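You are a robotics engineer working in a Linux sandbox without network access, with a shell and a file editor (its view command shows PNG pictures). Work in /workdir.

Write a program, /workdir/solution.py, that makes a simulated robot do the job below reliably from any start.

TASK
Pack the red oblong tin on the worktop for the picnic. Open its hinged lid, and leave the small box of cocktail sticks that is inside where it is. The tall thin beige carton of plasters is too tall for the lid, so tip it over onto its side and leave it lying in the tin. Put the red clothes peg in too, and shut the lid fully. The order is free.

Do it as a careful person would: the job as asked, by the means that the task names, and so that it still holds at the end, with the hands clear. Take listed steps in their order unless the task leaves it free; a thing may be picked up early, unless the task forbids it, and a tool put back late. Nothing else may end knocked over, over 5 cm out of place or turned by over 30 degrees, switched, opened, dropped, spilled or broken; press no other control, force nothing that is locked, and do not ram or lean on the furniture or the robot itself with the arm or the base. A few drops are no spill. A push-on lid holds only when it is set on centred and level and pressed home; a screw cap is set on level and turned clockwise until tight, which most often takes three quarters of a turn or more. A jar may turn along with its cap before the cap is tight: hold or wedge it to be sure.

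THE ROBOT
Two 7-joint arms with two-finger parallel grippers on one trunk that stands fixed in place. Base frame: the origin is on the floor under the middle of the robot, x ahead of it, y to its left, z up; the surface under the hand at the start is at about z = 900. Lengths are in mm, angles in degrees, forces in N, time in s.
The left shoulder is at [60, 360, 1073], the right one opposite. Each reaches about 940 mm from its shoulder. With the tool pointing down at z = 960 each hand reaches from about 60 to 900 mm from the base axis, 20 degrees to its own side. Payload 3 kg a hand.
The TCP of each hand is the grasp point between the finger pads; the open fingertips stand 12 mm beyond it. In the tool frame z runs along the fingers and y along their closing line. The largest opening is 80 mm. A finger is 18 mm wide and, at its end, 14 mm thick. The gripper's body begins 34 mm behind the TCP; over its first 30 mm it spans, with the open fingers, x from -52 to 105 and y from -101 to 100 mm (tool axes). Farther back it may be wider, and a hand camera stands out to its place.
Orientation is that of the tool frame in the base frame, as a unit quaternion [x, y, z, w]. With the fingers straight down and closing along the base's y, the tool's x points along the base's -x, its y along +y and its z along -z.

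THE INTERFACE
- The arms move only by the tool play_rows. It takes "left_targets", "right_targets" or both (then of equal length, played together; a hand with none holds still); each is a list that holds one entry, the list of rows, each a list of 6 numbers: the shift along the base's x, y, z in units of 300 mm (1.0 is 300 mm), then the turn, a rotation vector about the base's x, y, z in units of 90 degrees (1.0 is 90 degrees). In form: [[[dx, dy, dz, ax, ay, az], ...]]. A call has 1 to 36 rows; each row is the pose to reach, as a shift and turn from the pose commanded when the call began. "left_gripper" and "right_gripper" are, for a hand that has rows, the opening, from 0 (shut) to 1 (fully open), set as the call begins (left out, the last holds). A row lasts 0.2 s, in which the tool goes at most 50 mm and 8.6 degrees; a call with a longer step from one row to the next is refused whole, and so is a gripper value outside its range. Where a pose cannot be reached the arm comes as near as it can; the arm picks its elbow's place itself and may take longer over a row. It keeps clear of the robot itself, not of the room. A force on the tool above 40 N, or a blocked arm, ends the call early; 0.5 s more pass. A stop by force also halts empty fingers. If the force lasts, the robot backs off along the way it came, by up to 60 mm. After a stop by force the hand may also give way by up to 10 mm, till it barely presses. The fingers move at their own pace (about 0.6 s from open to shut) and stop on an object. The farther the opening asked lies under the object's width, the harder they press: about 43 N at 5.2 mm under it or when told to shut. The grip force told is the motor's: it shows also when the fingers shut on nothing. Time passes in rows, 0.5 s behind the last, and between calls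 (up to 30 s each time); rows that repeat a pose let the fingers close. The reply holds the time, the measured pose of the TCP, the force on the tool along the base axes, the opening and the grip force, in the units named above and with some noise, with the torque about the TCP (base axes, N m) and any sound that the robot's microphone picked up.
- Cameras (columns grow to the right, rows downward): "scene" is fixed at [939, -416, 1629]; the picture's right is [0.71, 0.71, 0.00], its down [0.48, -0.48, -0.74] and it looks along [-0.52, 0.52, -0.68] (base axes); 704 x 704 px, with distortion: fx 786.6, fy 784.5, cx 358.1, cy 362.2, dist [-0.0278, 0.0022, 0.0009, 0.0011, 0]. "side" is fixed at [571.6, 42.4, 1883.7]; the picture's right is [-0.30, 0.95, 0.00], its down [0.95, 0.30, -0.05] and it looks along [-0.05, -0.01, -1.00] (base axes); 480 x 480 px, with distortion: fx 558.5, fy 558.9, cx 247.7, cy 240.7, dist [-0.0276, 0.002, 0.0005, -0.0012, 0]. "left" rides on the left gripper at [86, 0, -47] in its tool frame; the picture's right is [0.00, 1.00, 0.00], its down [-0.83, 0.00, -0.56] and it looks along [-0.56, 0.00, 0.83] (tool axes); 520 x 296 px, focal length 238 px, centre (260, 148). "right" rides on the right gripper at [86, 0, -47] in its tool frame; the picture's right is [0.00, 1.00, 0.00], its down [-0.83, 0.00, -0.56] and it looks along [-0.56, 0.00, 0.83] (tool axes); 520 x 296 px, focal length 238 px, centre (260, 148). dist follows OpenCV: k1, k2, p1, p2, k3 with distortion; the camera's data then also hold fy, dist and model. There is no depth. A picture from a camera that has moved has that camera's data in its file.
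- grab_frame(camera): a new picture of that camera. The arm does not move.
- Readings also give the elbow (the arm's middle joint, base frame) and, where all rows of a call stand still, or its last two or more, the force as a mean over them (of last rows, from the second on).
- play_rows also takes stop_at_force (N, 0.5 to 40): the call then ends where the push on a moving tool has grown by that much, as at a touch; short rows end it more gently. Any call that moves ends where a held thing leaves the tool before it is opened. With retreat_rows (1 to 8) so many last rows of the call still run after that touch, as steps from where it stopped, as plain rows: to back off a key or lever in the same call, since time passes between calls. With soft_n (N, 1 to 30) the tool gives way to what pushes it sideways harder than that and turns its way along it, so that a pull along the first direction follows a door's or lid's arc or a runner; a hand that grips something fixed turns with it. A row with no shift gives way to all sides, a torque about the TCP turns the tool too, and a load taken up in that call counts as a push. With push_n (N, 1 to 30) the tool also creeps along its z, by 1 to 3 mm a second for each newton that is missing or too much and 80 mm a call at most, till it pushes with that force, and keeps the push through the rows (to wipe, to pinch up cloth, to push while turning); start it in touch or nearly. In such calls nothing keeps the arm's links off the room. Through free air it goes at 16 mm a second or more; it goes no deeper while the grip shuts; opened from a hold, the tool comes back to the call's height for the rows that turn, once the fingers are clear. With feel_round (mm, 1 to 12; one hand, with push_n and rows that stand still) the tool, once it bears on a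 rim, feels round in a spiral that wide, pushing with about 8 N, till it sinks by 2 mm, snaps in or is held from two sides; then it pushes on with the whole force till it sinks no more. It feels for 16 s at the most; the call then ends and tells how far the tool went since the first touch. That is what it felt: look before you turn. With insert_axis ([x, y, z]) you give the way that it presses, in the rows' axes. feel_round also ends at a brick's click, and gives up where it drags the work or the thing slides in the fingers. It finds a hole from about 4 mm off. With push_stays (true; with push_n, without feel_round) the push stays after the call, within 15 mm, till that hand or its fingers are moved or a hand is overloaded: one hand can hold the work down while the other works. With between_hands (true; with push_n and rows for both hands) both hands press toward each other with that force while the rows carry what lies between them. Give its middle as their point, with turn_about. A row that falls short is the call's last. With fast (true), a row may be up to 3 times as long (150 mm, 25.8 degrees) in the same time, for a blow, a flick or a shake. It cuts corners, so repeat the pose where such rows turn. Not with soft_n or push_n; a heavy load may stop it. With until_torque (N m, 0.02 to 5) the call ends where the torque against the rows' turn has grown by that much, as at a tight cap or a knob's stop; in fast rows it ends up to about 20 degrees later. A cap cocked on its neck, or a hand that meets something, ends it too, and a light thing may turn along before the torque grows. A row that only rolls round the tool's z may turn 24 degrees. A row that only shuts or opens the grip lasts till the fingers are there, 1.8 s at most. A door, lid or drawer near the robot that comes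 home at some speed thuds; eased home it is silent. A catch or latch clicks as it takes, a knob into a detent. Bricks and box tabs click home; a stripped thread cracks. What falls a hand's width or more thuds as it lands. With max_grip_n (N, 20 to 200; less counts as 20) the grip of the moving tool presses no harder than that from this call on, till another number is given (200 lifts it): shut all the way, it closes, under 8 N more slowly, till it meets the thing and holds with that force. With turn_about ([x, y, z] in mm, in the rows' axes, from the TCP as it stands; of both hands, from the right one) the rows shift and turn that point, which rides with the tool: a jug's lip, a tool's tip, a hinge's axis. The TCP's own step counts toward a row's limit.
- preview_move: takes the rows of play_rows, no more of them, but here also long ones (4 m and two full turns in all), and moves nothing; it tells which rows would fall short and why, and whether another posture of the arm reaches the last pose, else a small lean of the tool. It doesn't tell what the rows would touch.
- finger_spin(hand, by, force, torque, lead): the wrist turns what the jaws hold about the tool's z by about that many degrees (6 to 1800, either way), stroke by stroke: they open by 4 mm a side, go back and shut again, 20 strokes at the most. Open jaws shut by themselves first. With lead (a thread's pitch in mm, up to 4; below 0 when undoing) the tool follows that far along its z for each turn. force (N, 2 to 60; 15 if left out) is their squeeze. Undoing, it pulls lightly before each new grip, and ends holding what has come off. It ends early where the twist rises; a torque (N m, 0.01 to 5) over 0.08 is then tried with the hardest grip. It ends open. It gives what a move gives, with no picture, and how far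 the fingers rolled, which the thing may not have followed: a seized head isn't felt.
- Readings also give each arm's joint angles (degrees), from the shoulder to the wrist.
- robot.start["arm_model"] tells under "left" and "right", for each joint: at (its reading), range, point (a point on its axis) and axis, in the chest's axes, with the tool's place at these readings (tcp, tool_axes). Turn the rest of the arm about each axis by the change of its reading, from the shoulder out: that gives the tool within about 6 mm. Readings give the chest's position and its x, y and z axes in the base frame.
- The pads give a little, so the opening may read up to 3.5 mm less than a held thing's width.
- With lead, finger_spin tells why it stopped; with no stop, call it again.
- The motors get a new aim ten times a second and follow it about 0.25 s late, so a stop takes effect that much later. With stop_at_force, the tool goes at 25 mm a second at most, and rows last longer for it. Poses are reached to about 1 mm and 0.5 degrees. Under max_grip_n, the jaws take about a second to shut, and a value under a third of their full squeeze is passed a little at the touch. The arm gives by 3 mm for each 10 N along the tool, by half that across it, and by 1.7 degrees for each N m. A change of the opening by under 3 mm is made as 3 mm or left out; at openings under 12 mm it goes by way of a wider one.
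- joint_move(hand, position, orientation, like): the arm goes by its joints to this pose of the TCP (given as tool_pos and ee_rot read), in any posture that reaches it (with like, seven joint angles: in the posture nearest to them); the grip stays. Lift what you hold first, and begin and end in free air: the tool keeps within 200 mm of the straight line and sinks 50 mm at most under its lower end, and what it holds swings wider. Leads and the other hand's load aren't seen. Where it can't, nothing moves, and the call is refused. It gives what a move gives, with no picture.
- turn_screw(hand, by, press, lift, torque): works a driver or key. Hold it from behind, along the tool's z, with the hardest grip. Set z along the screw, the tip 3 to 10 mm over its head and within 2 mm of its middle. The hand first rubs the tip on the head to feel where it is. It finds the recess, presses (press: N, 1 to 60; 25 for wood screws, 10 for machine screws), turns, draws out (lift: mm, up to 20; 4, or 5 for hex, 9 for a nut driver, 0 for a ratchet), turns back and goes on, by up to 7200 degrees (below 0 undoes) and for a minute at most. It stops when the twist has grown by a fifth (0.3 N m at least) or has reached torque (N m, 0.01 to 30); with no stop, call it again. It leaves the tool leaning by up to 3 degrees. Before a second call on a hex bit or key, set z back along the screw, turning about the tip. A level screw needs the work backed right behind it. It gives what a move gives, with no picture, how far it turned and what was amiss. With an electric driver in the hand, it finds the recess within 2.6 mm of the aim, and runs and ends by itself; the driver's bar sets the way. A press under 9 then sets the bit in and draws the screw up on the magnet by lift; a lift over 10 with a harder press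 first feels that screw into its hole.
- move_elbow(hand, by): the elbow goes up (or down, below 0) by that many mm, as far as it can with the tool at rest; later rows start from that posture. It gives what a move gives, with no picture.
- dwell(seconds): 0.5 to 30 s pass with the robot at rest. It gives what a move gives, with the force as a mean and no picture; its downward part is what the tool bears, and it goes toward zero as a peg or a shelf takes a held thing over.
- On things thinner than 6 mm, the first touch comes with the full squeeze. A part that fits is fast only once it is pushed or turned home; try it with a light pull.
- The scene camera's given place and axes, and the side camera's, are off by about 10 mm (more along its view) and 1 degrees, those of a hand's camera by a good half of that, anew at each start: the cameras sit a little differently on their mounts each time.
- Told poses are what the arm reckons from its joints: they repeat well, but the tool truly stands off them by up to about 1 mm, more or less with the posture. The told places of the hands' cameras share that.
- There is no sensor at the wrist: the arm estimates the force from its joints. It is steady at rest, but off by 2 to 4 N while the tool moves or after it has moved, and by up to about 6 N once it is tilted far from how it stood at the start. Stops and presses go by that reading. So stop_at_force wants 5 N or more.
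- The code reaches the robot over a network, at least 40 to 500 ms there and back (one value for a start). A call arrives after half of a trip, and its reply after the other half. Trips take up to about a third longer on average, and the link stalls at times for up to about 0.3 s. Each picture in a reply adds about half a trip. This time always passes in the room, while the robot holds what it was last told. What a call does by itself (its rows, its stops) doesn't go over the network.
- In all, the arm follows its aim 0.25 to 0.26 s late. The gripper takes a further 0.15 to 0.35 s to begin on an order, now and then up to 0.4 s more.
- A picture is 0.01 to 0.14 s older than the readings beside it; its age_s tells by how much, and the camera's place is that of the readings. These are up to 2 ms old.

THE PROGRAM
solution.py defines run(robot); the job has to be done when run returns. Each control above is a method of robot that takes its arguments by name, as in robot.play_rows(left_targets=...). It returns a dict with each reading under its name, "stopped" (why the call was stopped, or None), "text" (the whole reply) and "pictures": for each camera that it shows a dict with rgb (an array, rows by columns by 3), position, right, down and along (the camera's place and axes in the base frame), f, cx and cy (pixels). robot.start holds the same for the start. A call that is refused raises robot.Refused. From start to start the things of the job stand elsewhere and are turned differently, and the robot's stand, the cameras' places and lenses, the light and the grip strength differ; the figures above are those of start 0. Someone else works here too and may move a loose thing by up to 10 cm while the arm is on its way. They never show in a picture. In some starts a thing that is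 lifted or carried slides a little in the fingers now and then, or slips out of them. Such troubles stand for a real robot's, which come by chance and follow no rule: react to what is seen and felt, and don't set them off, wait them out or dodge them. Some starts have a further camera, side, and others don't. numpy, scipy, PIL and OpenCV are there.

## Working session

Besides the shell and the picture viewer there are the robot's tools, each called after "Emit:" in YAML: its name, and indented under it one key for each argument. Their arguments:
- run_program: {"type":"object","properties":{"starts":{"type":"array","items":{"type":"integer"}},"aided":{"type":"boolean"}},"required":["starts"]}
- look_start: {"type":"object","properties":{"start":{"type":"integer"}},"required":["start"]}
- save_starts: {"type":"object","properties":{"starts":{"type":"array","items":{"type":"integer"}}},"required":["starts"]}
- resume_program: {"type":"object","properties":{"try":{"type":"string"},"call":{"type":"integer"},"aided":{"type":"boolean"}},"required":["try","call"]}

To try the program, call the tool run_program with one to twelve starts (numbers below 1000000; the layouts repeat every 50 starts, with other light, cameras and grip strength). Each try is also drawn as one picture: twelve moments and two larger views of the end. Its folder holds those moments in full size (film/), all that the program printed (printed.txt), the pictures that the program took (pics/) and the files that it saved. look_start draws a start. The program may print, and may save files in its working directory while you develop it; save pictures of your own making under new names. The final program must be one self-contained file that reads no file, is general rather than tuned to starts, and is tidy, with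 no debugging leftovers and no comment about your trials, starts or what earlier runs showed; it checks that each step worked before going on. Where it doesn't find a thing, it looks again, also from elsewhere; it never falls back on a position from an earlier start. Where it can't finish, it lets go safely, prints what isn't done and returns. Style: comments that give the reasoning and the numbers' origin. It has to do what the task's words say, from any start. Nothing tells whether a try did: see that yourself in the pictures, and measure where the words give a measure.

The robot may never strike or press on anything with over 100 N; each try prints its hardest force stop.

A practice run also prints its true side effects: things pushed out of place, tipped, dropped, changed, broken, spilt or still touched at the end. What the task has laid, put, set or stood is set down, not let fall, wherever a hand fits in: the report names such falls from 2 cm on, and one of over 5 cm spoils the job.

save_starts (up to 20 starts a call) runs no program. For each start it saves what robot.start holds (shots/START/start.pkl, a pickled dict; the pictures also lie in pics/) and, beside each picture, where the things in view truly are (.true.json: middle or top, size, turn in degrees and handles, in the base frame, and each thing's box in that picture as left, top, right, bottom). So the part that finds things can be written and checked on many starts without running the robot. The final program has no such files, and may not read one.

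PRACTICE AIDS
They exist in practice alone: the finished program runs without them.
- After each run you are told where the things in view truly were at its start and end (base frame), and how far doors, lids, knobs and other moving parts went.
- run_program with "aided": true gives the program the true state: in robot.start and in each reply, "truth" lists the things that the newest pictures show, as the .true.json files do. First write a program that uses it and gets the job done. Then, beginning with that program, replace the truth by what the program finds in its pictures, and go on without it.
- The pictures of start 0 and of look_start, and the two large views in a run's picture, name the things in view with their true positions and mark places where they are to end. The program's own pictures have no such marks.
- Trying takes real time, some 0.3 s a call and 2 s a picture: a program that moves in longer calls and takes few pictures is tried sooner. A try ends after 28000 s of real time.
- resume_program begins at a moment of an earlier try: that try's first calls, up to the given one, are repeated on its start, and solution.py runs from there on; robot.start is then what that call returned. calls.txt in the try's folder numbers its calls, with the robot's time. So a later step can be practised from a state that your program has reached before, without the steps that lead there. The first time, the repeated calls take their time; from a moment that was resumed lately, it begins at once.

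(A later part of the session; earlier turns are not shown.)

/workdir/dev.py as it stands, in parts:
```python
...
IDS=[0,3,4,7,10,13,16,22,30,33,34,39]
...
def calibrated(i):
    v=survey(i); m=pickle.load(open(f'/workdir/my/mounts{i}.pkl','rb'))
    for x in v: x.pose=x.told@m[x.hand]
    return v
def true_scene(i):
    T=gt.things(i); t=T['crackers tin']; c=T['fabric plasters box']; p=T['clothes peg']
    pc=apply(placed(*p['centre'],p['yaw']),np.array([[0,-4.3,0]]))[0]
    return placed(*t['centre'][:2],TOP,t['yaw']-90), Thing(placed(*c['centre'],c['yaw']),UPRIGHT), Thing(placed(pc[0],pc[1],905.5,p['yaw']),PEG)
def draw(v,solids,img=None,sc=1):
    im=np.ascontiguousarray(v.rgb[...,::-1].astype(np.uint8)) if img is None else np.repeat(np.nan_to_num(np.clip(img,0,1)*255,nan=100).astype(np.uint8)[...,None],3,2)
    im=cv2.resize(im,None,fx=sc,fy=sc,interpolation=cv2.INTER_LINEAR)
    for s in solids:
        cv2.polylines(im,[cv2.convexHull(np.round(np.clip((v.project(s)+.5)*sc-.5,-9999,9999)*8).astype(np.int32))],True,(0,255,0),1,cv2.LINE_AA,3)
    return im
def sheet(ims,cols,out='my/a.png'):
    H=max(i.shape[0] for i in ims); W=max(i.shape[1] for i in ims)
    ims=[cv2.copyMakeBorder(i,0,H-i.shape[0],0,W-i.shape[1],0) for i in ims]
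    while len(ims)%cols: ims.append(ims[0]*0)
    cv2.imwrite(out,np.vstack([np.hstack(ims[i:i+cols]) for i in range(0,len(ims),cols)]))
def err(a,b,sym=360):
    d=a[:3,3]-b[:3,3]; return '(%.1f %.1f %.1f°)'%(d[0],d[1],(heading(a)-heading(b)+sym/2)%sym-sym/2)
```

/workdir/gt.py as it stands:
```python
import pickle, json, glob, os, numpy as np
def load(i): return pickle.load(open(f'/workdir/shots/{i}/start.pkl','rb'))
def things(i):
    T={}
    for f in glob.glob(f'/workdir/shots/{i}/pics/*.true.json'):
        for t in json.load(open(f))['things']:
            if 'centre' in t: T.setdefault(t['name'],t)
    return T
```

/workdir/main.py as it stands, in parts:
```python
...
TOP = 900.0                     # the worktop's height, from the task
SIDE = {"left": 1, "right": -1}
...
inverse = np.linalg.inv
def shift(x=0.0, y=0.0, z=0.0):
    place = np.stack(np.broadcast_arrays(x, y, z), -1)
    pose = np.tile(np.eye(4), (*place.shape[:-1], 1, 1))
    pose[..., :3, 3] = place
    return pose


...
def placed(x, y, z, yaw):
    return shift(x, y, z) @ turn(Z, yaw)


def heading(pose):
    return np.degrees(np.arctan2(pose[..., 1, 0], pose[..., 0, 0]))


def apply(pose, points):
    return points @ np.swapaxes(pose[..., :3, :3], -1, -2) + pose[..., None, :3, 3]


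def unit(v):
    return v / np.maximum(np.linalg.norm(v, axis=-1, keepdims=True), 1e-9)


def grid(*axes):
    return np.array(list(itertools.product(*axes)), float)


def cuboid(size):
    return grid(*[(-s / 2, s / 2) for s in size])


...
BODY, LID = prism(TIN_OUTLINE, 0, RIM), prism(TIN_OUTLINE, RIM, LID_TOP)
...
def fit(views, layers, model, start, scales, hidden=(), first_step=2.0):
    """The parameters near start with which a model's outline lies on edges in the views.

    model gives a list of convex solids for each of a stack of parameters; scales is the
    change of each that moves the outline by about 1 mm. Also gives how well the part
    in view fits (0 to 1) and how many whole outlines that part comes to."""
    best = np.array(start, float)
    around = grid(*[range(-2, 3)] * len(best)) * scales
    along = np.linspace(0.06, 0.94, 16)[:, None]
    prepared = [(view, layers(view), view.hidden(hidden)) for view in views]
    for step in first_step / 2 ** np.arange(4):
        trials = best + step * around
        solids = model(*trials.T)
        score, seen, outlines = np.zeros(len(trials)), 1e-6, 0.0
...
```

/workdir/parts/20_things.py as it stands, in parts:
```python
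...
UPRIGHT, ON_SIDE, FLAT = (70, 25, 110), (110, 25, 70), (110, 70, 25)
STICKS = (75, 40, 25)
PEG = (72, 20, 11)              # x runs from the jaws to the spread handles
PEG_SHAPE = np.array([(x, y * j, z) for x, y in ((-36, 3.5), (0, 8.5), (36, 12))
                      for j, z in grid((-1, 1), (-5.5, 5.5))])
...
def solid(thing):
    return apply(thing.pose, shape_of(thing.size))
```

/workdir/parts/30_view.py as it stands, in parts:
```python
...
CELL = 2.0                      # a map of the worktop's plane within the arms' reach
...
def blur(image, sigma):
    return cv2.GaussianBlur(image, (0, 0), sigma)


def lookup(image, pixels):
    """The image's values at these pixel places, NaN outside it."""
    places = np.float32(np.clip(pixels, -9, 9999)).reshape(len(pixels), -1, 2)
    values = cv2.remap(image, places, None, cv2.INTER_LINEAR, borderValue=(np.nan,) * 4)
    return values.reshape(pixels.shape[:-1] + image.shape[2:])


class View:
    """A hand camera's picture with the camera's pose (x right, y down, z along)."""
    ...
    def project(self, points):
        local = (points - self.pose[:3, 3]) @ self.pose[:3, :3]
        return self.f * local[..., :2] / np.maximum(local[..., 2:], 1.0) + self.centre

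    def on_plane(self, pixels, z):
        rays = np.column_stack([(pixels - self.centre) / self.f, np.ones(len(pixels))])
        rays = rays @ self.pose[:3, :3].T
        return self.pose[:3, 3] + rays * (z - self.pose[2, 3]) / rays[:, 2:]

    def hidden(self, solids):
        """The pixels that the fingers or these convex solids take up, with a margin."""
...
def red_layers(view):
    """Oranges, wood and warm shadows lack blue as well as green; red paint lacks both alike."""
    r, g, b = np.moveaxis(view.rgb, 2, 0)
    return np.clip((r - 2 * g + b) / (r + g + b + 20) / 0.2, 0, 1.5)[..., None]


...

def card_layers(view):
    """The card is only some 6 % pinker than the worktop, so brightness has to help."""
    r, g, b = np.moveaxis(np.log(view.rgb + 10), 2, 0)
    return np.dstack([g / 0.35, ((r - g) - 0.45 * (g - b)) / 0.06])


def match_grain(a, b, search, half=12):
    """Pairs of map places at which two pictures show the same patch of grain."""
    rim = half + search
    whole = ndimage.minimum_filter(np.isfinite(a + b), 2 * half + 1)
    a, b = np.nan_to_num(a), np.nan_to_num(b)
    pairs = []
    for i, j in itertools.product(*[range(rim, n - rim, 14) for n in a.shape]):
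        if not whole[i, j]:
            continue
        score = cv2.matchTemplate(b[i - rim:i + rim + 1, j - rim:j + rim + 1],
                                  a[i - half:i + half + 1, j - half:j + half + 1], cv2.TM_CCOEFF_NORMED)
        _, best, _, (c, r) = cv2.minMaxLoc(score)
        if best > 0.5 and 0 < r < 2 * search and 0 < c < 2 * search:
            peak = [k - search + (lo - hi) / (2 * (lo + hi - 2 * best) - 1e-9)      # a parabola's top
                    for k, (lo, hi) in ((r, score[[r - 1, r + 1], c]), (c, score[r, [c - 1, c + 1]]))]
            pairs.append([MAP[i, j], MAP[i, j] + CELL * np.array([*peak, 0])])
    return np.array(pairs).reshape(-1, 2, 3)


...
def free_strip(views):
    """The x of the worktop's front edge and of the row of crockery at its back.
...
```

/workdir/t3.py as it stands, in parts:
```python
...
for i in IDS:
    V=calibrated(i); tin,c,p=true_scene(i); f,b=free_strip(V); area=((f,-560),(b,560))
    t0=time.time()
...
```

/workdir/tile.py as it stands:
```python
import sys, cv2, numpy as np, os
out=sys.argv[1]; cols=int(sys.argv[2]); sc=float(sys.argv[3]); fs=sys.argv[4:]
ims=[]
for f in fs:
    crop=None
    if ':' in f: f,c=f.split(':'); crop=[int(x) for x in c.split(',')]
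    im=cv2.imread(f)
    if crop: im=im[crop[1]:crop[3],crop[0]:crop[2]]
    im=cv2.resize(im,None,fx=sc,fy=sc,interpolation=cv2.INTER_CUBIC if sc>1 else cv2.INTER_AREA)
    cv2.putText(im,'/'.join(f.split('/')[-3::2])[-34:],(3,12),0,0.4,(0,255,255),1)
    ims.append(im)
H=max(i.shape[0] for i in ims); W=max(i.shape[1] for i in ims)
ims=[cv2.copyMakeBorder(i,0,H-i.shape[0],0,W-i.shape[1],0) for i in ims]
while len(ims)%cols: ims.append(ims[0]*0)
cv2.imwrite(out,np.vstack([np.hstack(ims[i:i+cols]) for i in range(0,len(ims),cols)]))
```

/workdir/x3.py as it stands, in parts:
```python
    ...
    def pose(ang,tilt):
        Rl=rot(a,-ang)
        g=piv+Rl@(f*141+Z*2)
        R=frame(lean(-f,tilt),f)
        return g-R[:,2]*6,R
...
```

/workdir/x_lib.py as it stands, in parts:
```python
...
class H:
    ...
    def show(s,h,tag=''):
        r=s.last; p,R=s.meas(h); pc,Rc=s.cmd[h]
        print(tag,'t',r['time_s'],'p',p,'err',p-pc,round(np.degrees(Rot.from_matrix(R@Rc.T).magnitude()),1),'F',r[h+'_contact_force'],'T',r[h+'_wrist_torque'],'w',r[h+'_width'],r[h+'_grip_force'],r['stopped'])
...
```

```bash
cd /workdir && python3 - <<'E'
s=open('parts/30_view.py').read()
i=s.index('def card_layers'); j=s.index('def match_grain')
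s=s[:i]+'''def card_layers(view):
    """The card is only some 6 % pinker than the worktop, so brightness has to help.

    Nothing on the carton is strongly coloured: what is gets NaN, which makes no edges."""
    r, g, b = np.moveaxis(np.log(view.rgb + 10), 2, 0)
    redder, yellower = (c - np.median(c) for c in (r - g, g - b))
    pink = redder - 0.45 * yellower
    foreign = (abs(blur(pink, 1.5) - 0.06) > 0.14) | (abs(blur(yellower, 1.5)) > 0.3)
    return np.where(foreign[..., None], np.nan, np.dstack([g / 0.35, pink / 0.06]))


'''+s[j:]
s=s.replace('''    def on_plane(''','''    def lay_flat(self, image, frame, size):
        """The image on a frame's x-y plane, in cells round its origin: x across, y down."""
        local = inverse(self.pose) @ frame @ shift(*(1 - np.array(size)) * CELL / 2)
        lens = np.array([[self.f, 0, self.centre[0]], [0, self.f, self.centre[1]], [0, 0, 1]])
        return cv2.warpPerspective(image, lens @ local[:3, [0, 1, 3]] * (CELL, CELL, 1), size,
                                   flags=cv2.INTER_LINEAR | cv2.WARP_INVERSE_MAP, borderValue=(np.nan,) * 4)

    def on_plane(''')
open('parts/30_view.py','w').write(s)
E
cat > parts/40_find.py <<'E'
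def search_tops(views, layers, size, top, area, hidden, count):
    """Likely places (x, y, yaw) of a box in an area: where its top's four edges show.

    Each picture is laid flat at that height. Averaging the steps along an edge
    before taking their size cancels the worktop's speckle."""
    low, high = np.array(area, float)
    images = [np.where(v.hidden(hidden)[..., None], np.nan, np.atleast_3d(blur(layers(v), 1.0))) for v in views]
    halves = [round(s / CELL / 2) for s in size[:2]]
    found = []
    for yaw in np.arange(0, 180, 7.5):
        frame = placed(*(low + high) / 2, top, yaw)
        cells = tuple(int(n) for n in (abs(frame[:2, :2]) @ (high - low) + size[0]) / CELL + 6)
        steps = np.zeros((2, *cells[::-1]), np.float32)
        for view, image in zip(views, images):
            flat = view.lay_flat(image, frame, cells)
            for axis, window in enumerate([(2 * halves[0] - 1, 1), (1, 2 * halves[1] - 1)]):
                step = cv2.patchNaNs(cv2.Sobel(flat, -1, axis, 1 - axis, ksize=1), 0)
                step = np.atleast_3d(cv2.blur(step, window))
                steps[axis] += np.tanh(np.sqrt(np.einsum("ijk,ijk->ij", step, step)))
        # The root favours four fair edges over one strong line.
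        score = sum(np.roll(np.sqrt(steps[axis]), way * halves[1 - axis], axis) for axis in (0, 1) for way in (-1, 1))
        peaks = np.argwhere((score == cv2.dilate(score, np.ones((9, 9)))) & (score > 0))
        places = apply(frame, np.pad((peaks[:, ::-1] - (np.array(cells) - 1) / 2) * CELL, ((0, 0), (0, 1))))[:, :2]
        found += [(score[i, j], *p, yaw) for (i, j), p in zip(peaks, places) if all(low < p) and all(p < high)]
    best = []
    for _, x, y, yaw in sorted(found, reverse=True):
        if all(np.hypot(x - u, y - v) > 8 or abs((yaw - w + 90) % 180 - 90) > 15 for u, v, w in best):
            best.append((x, y, yaw))
            if len(best) == count:
                break
    return best


def fit(views, layers, model, start, scales, hidden=(), first_step=2.0):
    """The parameters near start with which a model's outline lies on edges in the views.

    model gives a list of convex solids for stacks of parameters; scales is the change
    of each that moves the outline by about 1 mm. Also gives how well the part in view
    fits (0 to 1) and how many whole outlines that part comes to."""
    best = np.array(start, float)
    around = grid(*[range(-2, 3)] * len(best)) * scales
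    centre = len(around) // 2
    along = np.linspace(0.06, 0.94, 16)[:, None]
    prepared = [(view, layers(view), np.float32(view.hidden(hidden))) for view in views]
    for step in first_step / 2 ** np.arange(4):
        trials = best + step * around
        solids = model(*trials.T)
        score, seen, outlines = np.zeros(len(trials)), 1e-6, 0.0
        for (view, image, mask), points in itertools.product(prepared, solids):
            depth = ((points[centre] - view.pose[:3, 3]) @ view.pose[:3, 2]).mean()
            hull = cv2.convexHull(np.float32(view.project(points[centre])), returnPoints=False)[:, 0]
            ends = view.project(points[:, hull])[:, :, None]
            edges = np.roll(ends, 1, 1) - ends
            places = ends + along * edges
            visible = lookup(mask, places[centre]) < 0.5
            if depth < 30 or not visible.any():
                continue
            reach = np.clip(step * view.f / depth, 1.3, 8)
            soft = blur(image, 0.5 * reach)
            across = reach * unit(edges[..., ::-1] * (1, -1))
            steps = np.nan_to_num(lookup(soft, places + across) - lookup(soft, places - across))
            steps = steps.reshape(*places.shape[:3], -1) * visible[..., None]
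            mean = steps.sum(2) / np.maximum(visible.sum(1), 1)[:, None]
            lengths = np.linalg.norm(edges[centre, :, 0], axis=1)
            weights = lengths * visible.mean(1)
            score += np.tanh(np.linalg.norm(mean, axis=2)) @ weights
            seen += weights.sum()
            outlines += weights.sum() / lengths.sum() / len(solids)
        best = trials[np.argmax(score)] if score.any() else best
    return best, score.max() / seen, outlines


E
sed -i 's/area=((f,-560),(b,560))/area=((f,-560),(b-10,560))/' t3.py; python3 t3.py
```

```text
0 tin (-0.3 -0.6 -0.1°) 0.64 4.4 1.4s | carton [(0.67, 5.0, 110, '(-0.3 -0.6 0.3°)'), (0.42, 5.1, 110, '(2.8 -8.4 2.2°)')] 7.1s | peg [(0.54, 3.3, '(0.8 -0.7 -2.4°)'), (0.39, 3.5, '(17.6 16.6 0.4°)')] 1.0s
3 tin (-0.6 0.1 -0.4°) 0.70 5.0 1.4s | carton [(0.7, 4.7, 110, '(0.4 0.1 -0.7°)'), (0.37, 4.9, 70, '(33.7 -6.9 3.2°)')] 7.1s | peg [(0.58, 2.5, '(1.0 0.3 1.8°)'), (0.51, 2.4, '(1.6 -1.9 170.1°)')] 0.9s
4 tin (0.2 -0.5 0.3°) 0.57 4.2 1.4s | carton [(0.32, 3.8, 110, '(154.9 -759.9 30.0°)'), (0.31, 4.0, 25, '(173.1 -849.4 -83.6°)')] 7.0s | peg [(0.58, 3.4, '(0.6 0.3 0.7°)'), (0.45, 3.4, '(-0.9 1.3 169.9°)')] 1.4s
7 tin (0.4 -0.8 -0.4°) 0.62 5.4 1.6s | carton [(0.63, 3.9, 110, '(0.8 0.2 0.8°)'), (0.29, 3.8, 70, '(122.0 -623.2 81.4°)')] 7.1s | peg [(0.55, 4.6, '(0.3 -0.9 -2.7°)'), (0.46, 4.5, '(-0.2 -2.2 -170.3°)')] 1.4s
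10 tin (-0.4 -0.5 -0.4°) 0.57 5.7 1.4s | carton [(0.62, 4.6, 110, '(-0.7 0.1 -0.1°)'), (0.39, 4.7, 110, '(2.2 -3.9 -11.2°)')] 7.2s | peg [(0.43, 5.8, '(-0.3 -0.7 4.5°)'), (0.4, 5.7, '(-2.7 0.2 170.0°)')] 1.2s
13 tin (0.1 0.1 0.2°) 0.64 4.3 1.4s | carton [(0.68, 3.0, 110, '(-1.4 0.3 0.8°)'), (0.32, 3.8, 25, '(2.8 42.0 -89.2°)')] 7.8s | peg [(0.59, 2.7, '(1.7 -0.4 3.1°)'), (0.5, 2.6, '(-1.8 1.1 -172.1°)')] 1.2s
16 tin (-0.5 -0.5 -0.6°) 0.58 5.7 1.3s | carton [(0.76, 4.9, 110, '(-0.8 -0.2 0.5°)'), (0.42, 4.3, 70, '(13.3 -29.4 0.5°)')] 6.7s | peg [(0.5, 4.1, '(-0.1 -1.5 3.0°)'), (0.4, 4.0, '(-1.6 1.5 -170.2°)')] 1.0s
22 tin (-0.8 -0.1 -0.1°) 0.56 5.5 1.3s | carton [(0.64, 3.7, 110, '(-0.6 -0.4 1.5°)'), (0.34, 4.2, 70, '(-10.6 17.1 5.7°)')] 6.4s | peg [(0.52, 4.0, '(0.5 0.5 -0.9°)'), (0.4, 4.0, '(-2.0 2.0 169.9°)')] 1.2s
30 tin (0.9 0.0 0.1°) 0.65 5.7 1.3s | carton [(0.6, 3.5, 110, '(0.1 0.1 -0.4°)'), (0.37, 3.8, 25, '(127.7 -677.2 9.0°)')] 7.1s | peg [(0.49, 5.2, '(2.5 -0.7 3.3°)'), (0.4, 5.3, '(2.8 -3.0 170.5°)')] 1.1s
33 tin (-0.2 0.9 -0.5°) 0.58 4.6 1.2s | carton [(0.29, 3.8, 70, '(53.2 -745.8 10.0°)'), (0.22, 4.9, 70, '(-195.8 -183.7 6.8°)')] 7.0s | peg [(0.5, 3.3, '(0.1 0.1 4.3°)'), (0.42, 3.2, '(2.0 3.2 -169.2°)')] 1.0s
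34 tin (0.4 -1.0 -0.2°) 0.54 5.6 1.4s | carton [(0.68, 3.1, 110, '(0.2 -0.7 0.4°)'), (0.37, 3.7, 70, '(30.0 7.8 -1.6°)')] 6.7s | peg [(0.4, 3.9, '(1.6 2.8 -3.5°)'), (0.26, 4.0, '(-4.4 32.4 1.7°)')] 1.2s
39 tin (-0.3 -0.5 0.0°) 0.65 5.2 1.4s | carton [(0.59, 3.3, 110, '(-0.4 -0.3 0.8°)'), (0.26, 4.0, 25, '(161.5 -741.8 45.1°)')] 7.0s | peg [(0.68, 3.2, '(-0.2 -0.2 0.7°)'), (0.47, 3.2, '(0.1 -1.5 -167.2°)')] 1.1s
```

```bash
cd /workdir && python3 - <<'E'
s=open('parts/40_find.py').read()
s=s.replace('''        steps = np.zeros((2, *cells[::-1]), np.float32)
''','''        steps, seen = np.zeros((2, *cells[::-1]), np.float32), 1.0
''').replace('''            flat = view.lay_flat(image, frame, cells)
''','''            flat = view.lay_flat(image, frame, cells)
            seen += np.isfinite(view.lay_flat(view.rgb[..., 0], frame, cells))
''').replace("np.roll(np.sqrt(steps[axis]), way","np.roll(np.sqrt(steps[axis] / seen), way")
s=s.replace('''            score += np.tanh(np.linalg.norm(mean, axis=2)) @ weights
''','''            # A single layer is high on the thing, so there the step's sign counts.
            score += np.tanh(mean[..., 0] if image.shape[2] == 1 else np.linalg.norm(mean, axis=2)) @ weights
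''').replace("edges[..., ::-1] * (1, -1)","edges[..., ::-1] * (1, -1)")
open('parts/40_find.py','w').write(s)
E
cat > t4.py <<'E'
from dev import *
def pic(f,w):
    j=json.load(open(f+'.json')); j['rgb']=cv2.imread(f+'.png')[...,::-1]; return View(f.split('_')[-1],j,w)
v=pic('runs/005_start5/pics/067_right',35.4)
m=red_layers(v)[...,0]>0.75; m[:,400:]=0
P=v.on_plane(np.argwhere(m)[:,::-1],911)[:,:2]; P-=P.mean(0); u=np.linalg.svd(P,full_matrices=False)[2]; Q=P@u.T
print(Q[:,0].min(),Q[:,0].max())
for a in np.arange(Q[:,0].min(),Q[:,0].max(),5):
    s=(Q[:,0]>=a)&(Q[:,0]<a+2); print('%.0f: %.1f'%(a,np.ptp(Q[s,1])),end=', ')
E
python3 t4.py; echo; python3 t3.py
```

```text
-37.85565556352434 35.63335956359366
-38: 16.5, -33: 17.0, -28: 16.3, -23: 15.9, -18: 15.2, -13: 15.3, -8: 14.6, -3: 13.8, 2: 13.1, 7: 12.8, 12: 12.8, 17: 11.7, 22: 10.5, 27: 9.0, 32: 6.7, 
0 tin (-0.3 -0.6 -0.1°) 0.64 4.4 1.8s | carton [(0.67, 5.0, 110, '(-0.3 -0.6 0.3°)'), (0.42, 5.1, 110, '(2.8 -8.4 2.2°)')] 7.9s | peg [(0.54, 3.3, '(0.8 -0.7 -2.4°)'), (0.41, 3.3, '(0.0 2.6 170.7°)')] 1.3s
3 tin (-0.6 0.1 -0.4°) 0.70 5.0 1.8s | carton [(0.7, 4.7, 110, '(0.4 0.1 -0.7°)'), (0.37, 4.9, 70, '(33.7 -6.9 3.2°)')] 8.5s | peg [(0.58, 2.5, '(1.0 0.3 1.8°)'), (0.51, 2.4, '(1.6 -1.9 170.1°)')] 1.3s
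4 tin (0.2 -0.5 0.3°) 0.57 4.2 1.8s | carton [(0.63, 3.1, 110, '(-0.5 0.0 -0.1°)'), (0.32, 3.8, 110, '(154.9 -759.9 30.0°)')] 8.4s | peg [(0.58, 3.4, '(0.6 0.3 0.7°)'), (0.45, 3.4, '(-0.9 1.3 169.9°)')] 1.6s
7 tin (0.4 -0.8 -0.4°) 0.62 5.4 2.1s | carton [(0.63, 3.9, 110, '(0.8 0.2 0.8°)'), (0.38, 3.3, 70, '(157.2 -647.5 88.2°)')] 8.2s | peg [(0.55, 4.6, '(0.3 -0.9 -2.7°)'), (0.46, 4.6, '(4.0 -1.5 171.2°)')] 1.8s
10 tin (-0.4 -0.5 -0.4°) 0.57 5.7 1.7s | carton [(0.62, 4.6, 110, '(-0.7 0.1 -0.1°)'), (0.39, 4.7, 110, '(2.2 -3.9 -11.2°)')] 8.0s | peg [(0.43, 5.8, '(-0.3 -0.7 4.5°)'), (0.4, 5.7, '(-3.0 0.5 170.0°)')] 1.3s
13 tin (0.1 0.1 0.2°) 0.64 4.3 1.9s | carton [(0.68, 3.0, 110, '(-1.4 0.3 0.8°)'), (0.41, 3.1, 110, '(-3.0 -11.2 -0.8°)')] 8.5s | peg [(0.59, 2.7, '(1.7 -0.4 3.1°)'), (0.49, 2.6, '(-1.8 1.1 -171.7°)')] 1.4s
16 tin (-0.5 -0.5 -0.6°) 0.58 5.7 1.8s | carton [(0.76, 4.9, 110, '(-0.8 -0.2 0.5°)'), (0.37, 4.8, 70, '(5.2 -8.9 4.7°)')] 7.2s | peg [(0.5, 4.1, '(-0.1 -1.5 3.0°)'), (0.4, 4.0, '(-1.6 1.5 -170.2°)')] 1.2s
22 tin (-0.8 -0.1 -0.1°) 0.56 5.5 1.7s | carton [(0.64, 3.7, 110, '(-0.6 -0.4 1.5°)'), (0.32, 3.5, 110, '(149.7 -506.3 -1.5°)')] 7.5s | peg [(0.52, 4.0, '(0.5 0.5 -0.9°)'), (0.4, 4.0, '(-2.0 2.0 169.9°)')] 1.6s
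30 tin (0.9 0.0 0.1°) 0.65 5.7 1.7s | carton [(0.6, 3.5, 110, '(0.1 0.1 -0.4°)'), (0.37, 3.8, 25, '(127.7 -677.2 9.0°)')] 7.4s | peg [(0.49, 5.2, '(2.5 -0.7 3.3°)'), (0.39, 5.3, '(3.0 -2.2 169.7°)')] 1.4s
33 tin (-0.2 0.9 -0.5°) 0.58 4.6 1.7s | carton [(0.34, 3.8, 25, '(52.4 19.5 -0.4°)'), (0.33, 3.6, 110, '(57.9 -758.6 26.3°)')] 7.3s | peg [(0.5, 3.3, '(0.1 0.1 4.3°)'), (0.39, 3.2, '(2.5 2.2 -168.8°)')] 1.2s
34 tin (0.4 -1.0 -0.2°) 0.54 5.6 1.8s | carton [(0.68, 3.1, 110, '(0.2 -0.7 0.4°)'), (0.37, 3.7, 70, '(30.0 7.8 -1.6°)')] 7.4s | peg [(0.4, 3.9, '(1.6 2.8 -3.5°)'), (0.28, 3.5, '(-0.2 -24.0 168.5°)')] 1.6s
39 tin (-0.3 -0.5 0.0°) 0.65 5.2 1.8s | carton [(0.59, 3.3, 110, '(-0.4 -0.3 0.8°)'), (0.33, 3.7, 110, '(149.4 -718.8 4.0°)')] 8.2s | peg [(0.68, 3.2, '(-0.2 -0.2 0.7°)'), (0.48, 3.0, '(1.1 -0.9 168.6°)')] 1.5s
```

```bash
cd /workdir && sed -i 's/((-36, 3.5), (0, 8.5), (36, 12))/((-36, 3.2), (-15, 6.2), (36, 8.5))/; s/PEG = (72, 20, 11)/PEG = (72, 17, 11)/' parts/20_things.py && cat > t4.py <<'E'
from dev import *
V=calibrated(33); tin,c,p=true_scene(33); print(c.pose[:3,3],free_strip(V))
ims=[]
for v in V[:4]:
    L=card_layers(v); px=v.project(c.pose[:3,3][None])[0].astype(int); x0=np.clip(px[0]-100,0,320); y0=np.clip(px[1]-80,0,136)
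    ims+=[d[y0:y0+160,x0:x0+200] for d in (draw(v,[solid(c)]),draw(v,[],(L[...,0]-np.nanmedian(L[...,0]))/4+.5),draw(v,[],(L[...,1]-np.nanmedian(L[...,1]))/4+.5))]
sheet(ims,6)
print(fit(V,card_layers,lambda x,y,a:[apply(placed(x,y,955,a),cuboid(UPRIGHT))],(*c.pose[:2,3],heading(c.pose)),(1,1,1.3)))
E
python3 t4.py; python3 t3.py | sed 's/.*peg/peg/'
```

```text
[719. 383. 955.] (np.float64(516.0), np.float64(793.0))
(array([718.25, 383.75, -99.35]), np.float64(0.6385200258930332), np.float64(3.4589646043809394))
peg [(0.73, 3.3, '(-0.2 -0.2 0.4°)'), (0.46, 3.2, '(0.0 -0.9 170.3°)')] 1.1s
peg [(0.76, 2.5, '(0.0 0.5 -0.6°)'), (0.55, 2.4, '(0.3 -0.6 170.5°)')] 1.2s
peg [(0.74, 3.4, '(0.6 -0.2 0.3°)'), (0.52, 3.5, '(1.1 0.1 171.1°)')] 1.4s
peg [(0.74, 4.6, '(1.3 -0.4 0.1°)'), (0.51, 4.6, '(2.0 -1.3 172.0°)')] 1.6s
peg [(0.6, 5.8, '(0.5 0.5 0.1°)'), (0.41, 5.7, '(0.3 -0.3 170.0°)')] 1.3s
peg [(0.77, 2.7, '(1.0 0.3 0.3°)'), (0.52, 2.7, '(0.1 -0.4 173.0°)')] 1.5s
peg [(0.7, 4.0, '(0.4 -0.5 0.2°)'), (0.44, 4.0, '(-0.5 -0.4 170.5°)')] 1.3s
peg [(0.64, 4.0, '(0.7 -0.7 -0.1°)'), (0.46, 4.0, '(-0.5 1.9 -172.0°)')] 1.4s
peg [(0.67, 5.3, '(1.5 0.3 0.5°)'), (0.44, 5.1, '(1.7 -1.3 -173.0°)')] 1.4s
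peg [(0.71, 3.3, '(1.1 1.1 0.7°)'), (0.43, 3.2, '(1.0 1.7 -170.0°)')] 1.2s
peg [(0.54, 3.8, '(0.6 0.0 -0.3°)'), (0.32, 3.6, '(1.8 -24.0 -6.7°)')] 1.4s
peg [(0.77, 3.2, '(-0.7 0.3 0.3°)'), (0.56, 3.1, '(-0.9 -1.4 169.0°)')] 1.4s
```

View /workdir/my/a.png

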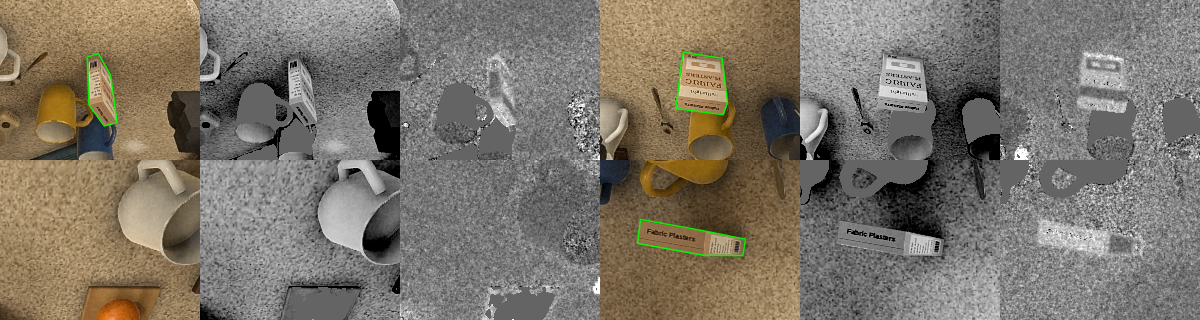

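```bash
cd /workdir && python3 - <<'E'
s=open('parts/30_view.py').read()
s=s.replace("    return np.where(foreign[..., None], np.nan, np.dstack([g / 0.35, pink / 0.06]))","    return np.dstack([np.where(foreign, np.nan, g / 0.35), np.where(foreign, 0, pink / 0.06)])")
s=s.replace("what is gets NaN, which makes no edges.","what is must make no edges of its own.")
open('parts/30_view.py','w').write(s)
E
cat > t4.py <<'E'
from dev import *
for i in IDS:
    V=calibrated(i); tin,c,p=true_scene(i); f,b=free_strip(V); area=((f,-560),(b-10,560))
    H=[apply(tin,np.vstack([BODY,LID]))]
    C=search_tops(V,card_layers,UPRIGHT,TOP+110,area,H,30)
    d=[np.hypot(x-c.pose[0,3],y-c.pose[1,3]) for x,y,a in C]; k=int(np.argmin(d))
    r=[fit(V,card_layers,lambda x,y,a:[apply(placed(x,y,955,a),cuboid(UPRIGHT))],st,(1,1,1.3),H) for st in [C[k]]+C[:4]]
    print(i,'rank',k,round(d[k],1),err(placed(*r[0][0][:2],0,r[0][0][2]),c.pose,180),[round(float(x[1]),2) for x in r])
    # front test
    out=[]
    for way in (1,-1):
        wall=apply(tin,grid([65*way],np.arange(-50,50,1.),np.arange(20,66,2.))).reshape(100,-1,3)
        for v in V:
            to=unit(v.pose[:3,3]-wall[50,10]); cs=to@tin[:3,0]*way
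            if cs>0.15:
                im=np.where(v.hidden([solid(c)]),np.nan,red_layers(v)[...,0]); g=np.where(np.isfinite(im),np.log(v.rgb[...,1]+10),np.nan)
                s=lookup(g-blur(g,3),v.project(wall))
                if np.isfinite(s).mean()>.4: out.append('%s cos%.2f vis%.1f sd%.3f'%('F' if way>0 else 'B',cs,np.isfinite(s).mean(),np.nanstd(s)))
    print('     ',' | '.join(out))
E
python3 t4.py
```

```text
0 rank 0 0.4 (-0.3 -0.6 0.3°) [0.67, 0.67, 0.43, 0.37, 0.39]
      F cos0.55 vis1.0 sd0.258 | F cos0.59 vis1.0 sd0.246 | B cos0.61 vis1.0 sd0.038
3 rank 0 1.4 (0.4 0.1 -0.7°) [0.7, 0.7, 0.32, 0.33, 0.33]
      F cos0.63 vis1.0 sd0.268 | F cos0.64 vis0.8 sd0.268 | B cos0.53 vis1.0 sd0.018
4 rank 7 2.5 (-0.5 0.0 -0.1°) [0.63, 0.38, 0.31, 0.35, 0.35]
      F cos0.24 vis1.0 sd0.262 | B cos0.23 vis1.0 sd0.082 | B cos0.34 vis0.9 sd0.029
7 rank 0 1.1 (0.8 0.2 0.8°) [0.63, 0.63, 0.35, 0.32, 0.3]
      F cos0.57 vis1.0 sd0.181 | F cos0.53 vis1.0 sd0.226 | F cos0.50 vis1.0 sd0.216 | B cos0.72 vis1.0 sd0.031 | B cos0.48 vis1.0 sd0.034 | B cos0.35 vis1.0 sd0.036
10 rank 0 1.4 (-0.7 0.1 -0.1°) [0.62, 0.62, 0.32, 0.36, 0.34]
      B cos0.21 vis1.0 sd0.054 | B cos0.47 vis1.0 sd0.039
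13 rank 0 2.5 (-1.4 0.3 0.8°) [0.68, 0.68, 0.31, 0.39, 0.34]
      
16 rank 0 0.5 (-0.8 -0.2 0.5°) [0.76, 0.76, 0.34, 0.21, 0.21]
      F cos0.75 vis1.0 sd0.213 | F cos0.40 vis1.0 sd0.260 | F cos0.23 vis1.0 sd0.221 | B cos0.33 vis0.7 sd0.056 | B cos0.41 vis0.6 sd0.062 | B cos0.44 vis0.9 sd0.056
22 rank 0 0.9 (-0.4 -0.7 0.8°) [0.64, 0.64, 0.33, 0.39, 0.34]
      F cos0.74 vis1.0 sd0.202 | F cos0.41 vis1.0 sd0.259 | F cos0.23 vis0.9 sd0.226 | B cos0.43 vis0.6 sd0.036 | B cos0.46 vis0.9 sd0.033
30 rank 0 1.4 (0.1 0.1 -0.4°) [0.6, 0.6, 0.3, 0.35, 0.39]
      B cos0.20 vis1.0 sd0.053
33 rank 0 1.2 (-0.8 0.9 0.6°) [0.7, 0.7, 0.37, 0.34, 0.34]
      F cos0.47 vis1.0 sd0.272 | F cos0.52 vis1.0 sd0.240 | B cos0.61 vis1.0 sd0.032
34 rank 0 0.8 (0.2 -0.7 0.4°) [0.68, 0.68, 0.34, 0.28, 0.31]
      F cos0.68 vis1.0 sd0.184 | F cos0.28 vis1.0 sd0.215 | B cos0.46 vis1.0 sd0.062 | B cos0.52 vis1.0 sd0.055
39 rank 0 2.6 (-0.4 -0.3 0.8°) [0.59, 0.59, 0.36, 0.35, 0.37]
      F cos0.72 vis1.0 sd0.185 | F cos0.66 vis1.0 sd0.172 | B cos0.55 vis1.0 sd0.014 | B cos0.24 vis1.0 sd0.045
```

```bash
cd /workdir && grep -n "^pinch\|^palm\|^tipped\|^down" runs/005_start5/printed.txt | cut -c1-90; cat runs/005_start5/pics/022_scene.json | head -c 700; echo; python3 - <<'E'
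import gt
s=gt.load(0)
for j in s['arm_model']['left']['joints'] if 'joints' in s['arm_model']['left'] else []: print(j)
print({k:v for k,v in s['arm_model']['left'].items() if k!='joints'})
E
python3 tile.py my/a.png 3 1.4 runs/005_start5/pics/005_scene.png:0,0,380,480 runs/005_start5/pics/022_scene.png:0,0,380,480 runs/005_start5/pics/037_scene.png:324,0,704,480
```

```text
1:pinch t 6.7 p [513.9  11.9 990.7] err [0.3 0.7 0.8] 0.3 F [-0.4, -1.0, 3.3] T [0.22, -0.
29:palm t 25.7 p [573.9  21.6 948.4] err [0. 0. 0.] 0.0 F [0.6, -0.5, 3.2] T [0.0, 0.07, 0
47:tipped t 39.3 p [ 639.   329.7 1005.4] err [-1.  -0.3  0.4] 0.5 F [1.3, 1.3, 1.2] T [0.
53:down t 42.2 p [639.8 330.3 956. ] err [0. 0. 0.] 0.0 F [-0.8, 2.6, 1.4] T [-0.12, -0.06
{"position": [748.1, 575.2, 1698.6], "right": [-0.8998, 0.4364, 0.0], "down": [0.335, 0.6907, -0.6409], "along": [-0.2797, -0.5767, -0.7676], "f": 691.2, "cx": 358.1, "cy": 362.2, "fy": 689.4, "dist": [-0.0278, 0.0022, 0.0009, 0.0011, 0], "model": "radial", "age_s": 0.032}
{'at': [24.36, -8.15, 6.86, 88.31, 1.0, 99.78, 31.3], 'range': [[-164.0, 164.0], [-99.0, 99.0], [-164.0, 164.0], [6.0, 174.0], [-164.0, 164.0], [-33.0, 179.0], [-209.0, 119.0]], 'point': [[60.0, 360.0, 0.0], [60.0, 360.0, 0.0], [19.2, 378.5, 312.8], [89.0, 336.1, 324.4], [399.5, 145.4, 471.0], [399.5, 145.4, 471.0], [474.7, 99.6, 364.0]], 'axis': [[0.0, 0.0, -1.0], [0.4124, 0.911, 0.0], [0.1292, -0.0585, -0.9899], [0.5173, 0.8557, 0.0169], [-0.8418, 0.5123, -0.1699], [0.5199, 0.8542, -0.0002], [0.0001, 0.0002, 1.0]], 'slides': [False, False, False, False, False, False, False], 'tcp': [474.7, 99.6, 264.0], 'tool_axes': [[-1.0, 0.0005, 0.0001], [0.0005, 1.0, -0.0002], [-0.0001, -0.0002, -1.0]]}
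```

View /workdir/my/a.png

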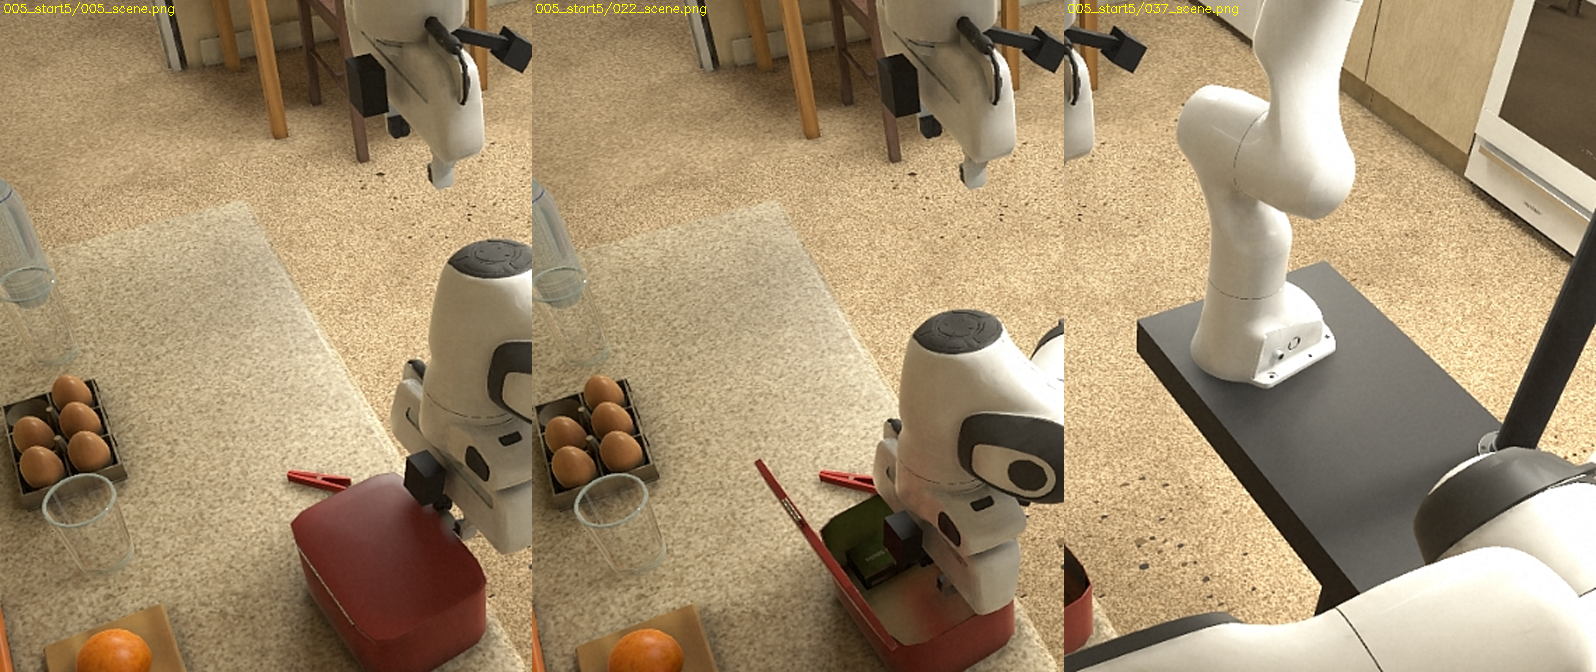

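```bash
cd /workdir && cat > parts/50_arm.py <<'E'
# ------------------------------------------------------------------ the arm
# From the robot's arm model: the tool's axis passes the forearm's end at 88 mm,
# 207 mm behind the TCP; upper arm and forearm are 327 and 393 mm long.

def shoulder(hand):
    return np.array([60, 360 * SIDE[hand], 1073])


def wrist_frame(hand, places, axes):
    """For TCP places and tool axes: a frame at the forearm's end, with z along the tool
    and x toward it, and the sine of the wrist's bend. The elbow is taken to be up."""
    knuckle = places - 207 * axes
    out = knuckle - shoulder(hand)
    span = np.clip(np.linalg.norm(out, axis=-1, keepdims=True) - 75, 200, 719)
    dip = np.arccos((span ** 2 + 393 ** 2 - 327 ** 2) / (2 * span * 393)) + np.radians(12)
    out = unit(out)
    forearm = np.cos(dip) * out - np.sin(dip) * unit(Z - out[..., 2:] * out)
    across = np.cross(axes, forearm)
    toward = unit(np.cross(across, axes))
    frame = shift(*np.moveaxis(knuckle - 88 * toward, -1, 0))
    frame[..., :3, :3] = np.stack([toward, unit(across), axes], -1)
    return frame, np.linalg.norm(across, axis=-1)


def last_joint(hand, poses):
    """The last joint's angle, which can go from -209 to 119 degrees."""
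    frame, _ = wrist_frame(hand, poses[..., :3, 3], poses[..., :3, 2])
    return (SIDE[hand] * (180 - heading(inverse(frame) @ poses)) + 225) % 360 - 225


def ease(hand, poses):
    """The least reserve, in mm of reach or degrees of a wrist joint; below 0 is too little."""
    frame, bend = wrist_frame(hand, poses[..., :3, 3], poses[..., :3, 2])
    reach = 712 - np.linalg.norm(frame[..., :3, 3] - shoulder(hand), axis=-1)
    roll = 156 - abs(last_joint(hand, poses) + 45)
    return np.minimum.reduce([reach, roll, np.degrees(np.arcsin(np.minimum(bend, 1))) - 25])


# The hand and wrist as balls (x, y, z, radius), after the task's figures and the pictures.
PALM = np.vstack([grid((-14, 0, 14), np.linspace(-89, 89, 17), [-45], [12]),
                  grid([0], np.linspace(-72, 72, 7), (-66, -92), [31]),
                  grid([-36], (-6, 6), (-52, -68, -84), [17]),          # the black box
                  [(93, 0, -58, 22), (70, 0, -80, 10), (50, 0, -95, 10)],       # camera and stalk
                  grid([0], [0], (-130, -165, -205, -245), [47]),
                  grid([0], (-45, 45), [-130], [30])])
FINGER = np.vstack([grid((-5, 5), (4, 10), (8, 1, -6), [4.5]), grid([0], (9, 17), (-18, -28), [10])])
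WRIST = np.vstack([grid([0], (-75, -40, 0, 40, 75), [0], [54]), [(44, 0, 0, 54), (-55, 0, 0, 55)]])


def hand_balls(opening):
    finger = FINGER + (0, opening / 2, 0, 0)
    return np.vstack([PALM, finger, finger * (1, -1, 1, 1)])


E
cat > t4.py <<'E'
from dev import *
def over(p,st,sc):
    im=cv2.resize(np.ascontiguousarray(p['rgb'][...,::-1]),None,fx=sc,fy=sc,interpolation=cv2.INTER_CUBIC); v=View('left',p,80)
    for h in SIDE:
        P=shift(*st[h+'_tool_pos']); P[:3,:3]=Rotation.from_quat(st[h+'_ee_rot']).as_matrix()
        F,_=wrist_frame(h,P[:3,3],P[:3,2]); B=hand_balls(80)
        for T,b,c in((P,B,(0,255,0)),(F,WRIST,(255,128,0))):
            q=apply(T,b[:,:3]); d=(q-v.pose[:3,3])@v.pose[:3,2]; m=np.zeros(im.shape[:2],np.uint8)
            for px,r in zip(v.project(q),b[:,3]*v.f/d): cv2.circle(m,tuple(int(x) for x in px*sc),int(r*sc),1,-1)
            cv2.drawContours(im,cv2.findContours(m,cv2.RETR_LIST,cv2.CHAIN_APPROX_NONE)[0],-1,c,1)
    return im
s=gt.load(0); s5=gt.load(5)
for st in (s,s5):
  for h in SIDE:
    P=shift(*st[h+'_tool_pos']); P[:3,:3]=Rotation.from_quat(st[h+'_ee_rot']).as_matrix()
    print(last_joint(h,P),st[h+'_joint angles'][6],wrist_frame(h,P[:3,3],P[:3,2])[0][:3,3],np.array(st['arm_model'][h]['point'][5])+[0,0,1073])
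sheet([over(s['pictures']['scene'],s,1),over(s5['pictures']['scene'],s5,1),over(s['pictures']['side'],s,1.46),over(gt.load(9)['pictures']['scene'],gt.load(9),1)],2)
E
python3 t4.py
```

```text
32.122001787146246 31.3 [ 400.07  146.49 1543.8 ] [ 399.5  145.4 1544. ]
9.66851473616714 9.5 [ 509.15 -283.48 1462.9 ] [ 509.1 -283.4 1462.9]
20.086922333282786 17.1 [ 393.44  238.12 1462.13] [ 392.2  233.8 1462.2]
26.61681406357917 24.3 [ 379.63 -199.83 1484.4 ] [ 378.2 -196.6 1484.4]
```

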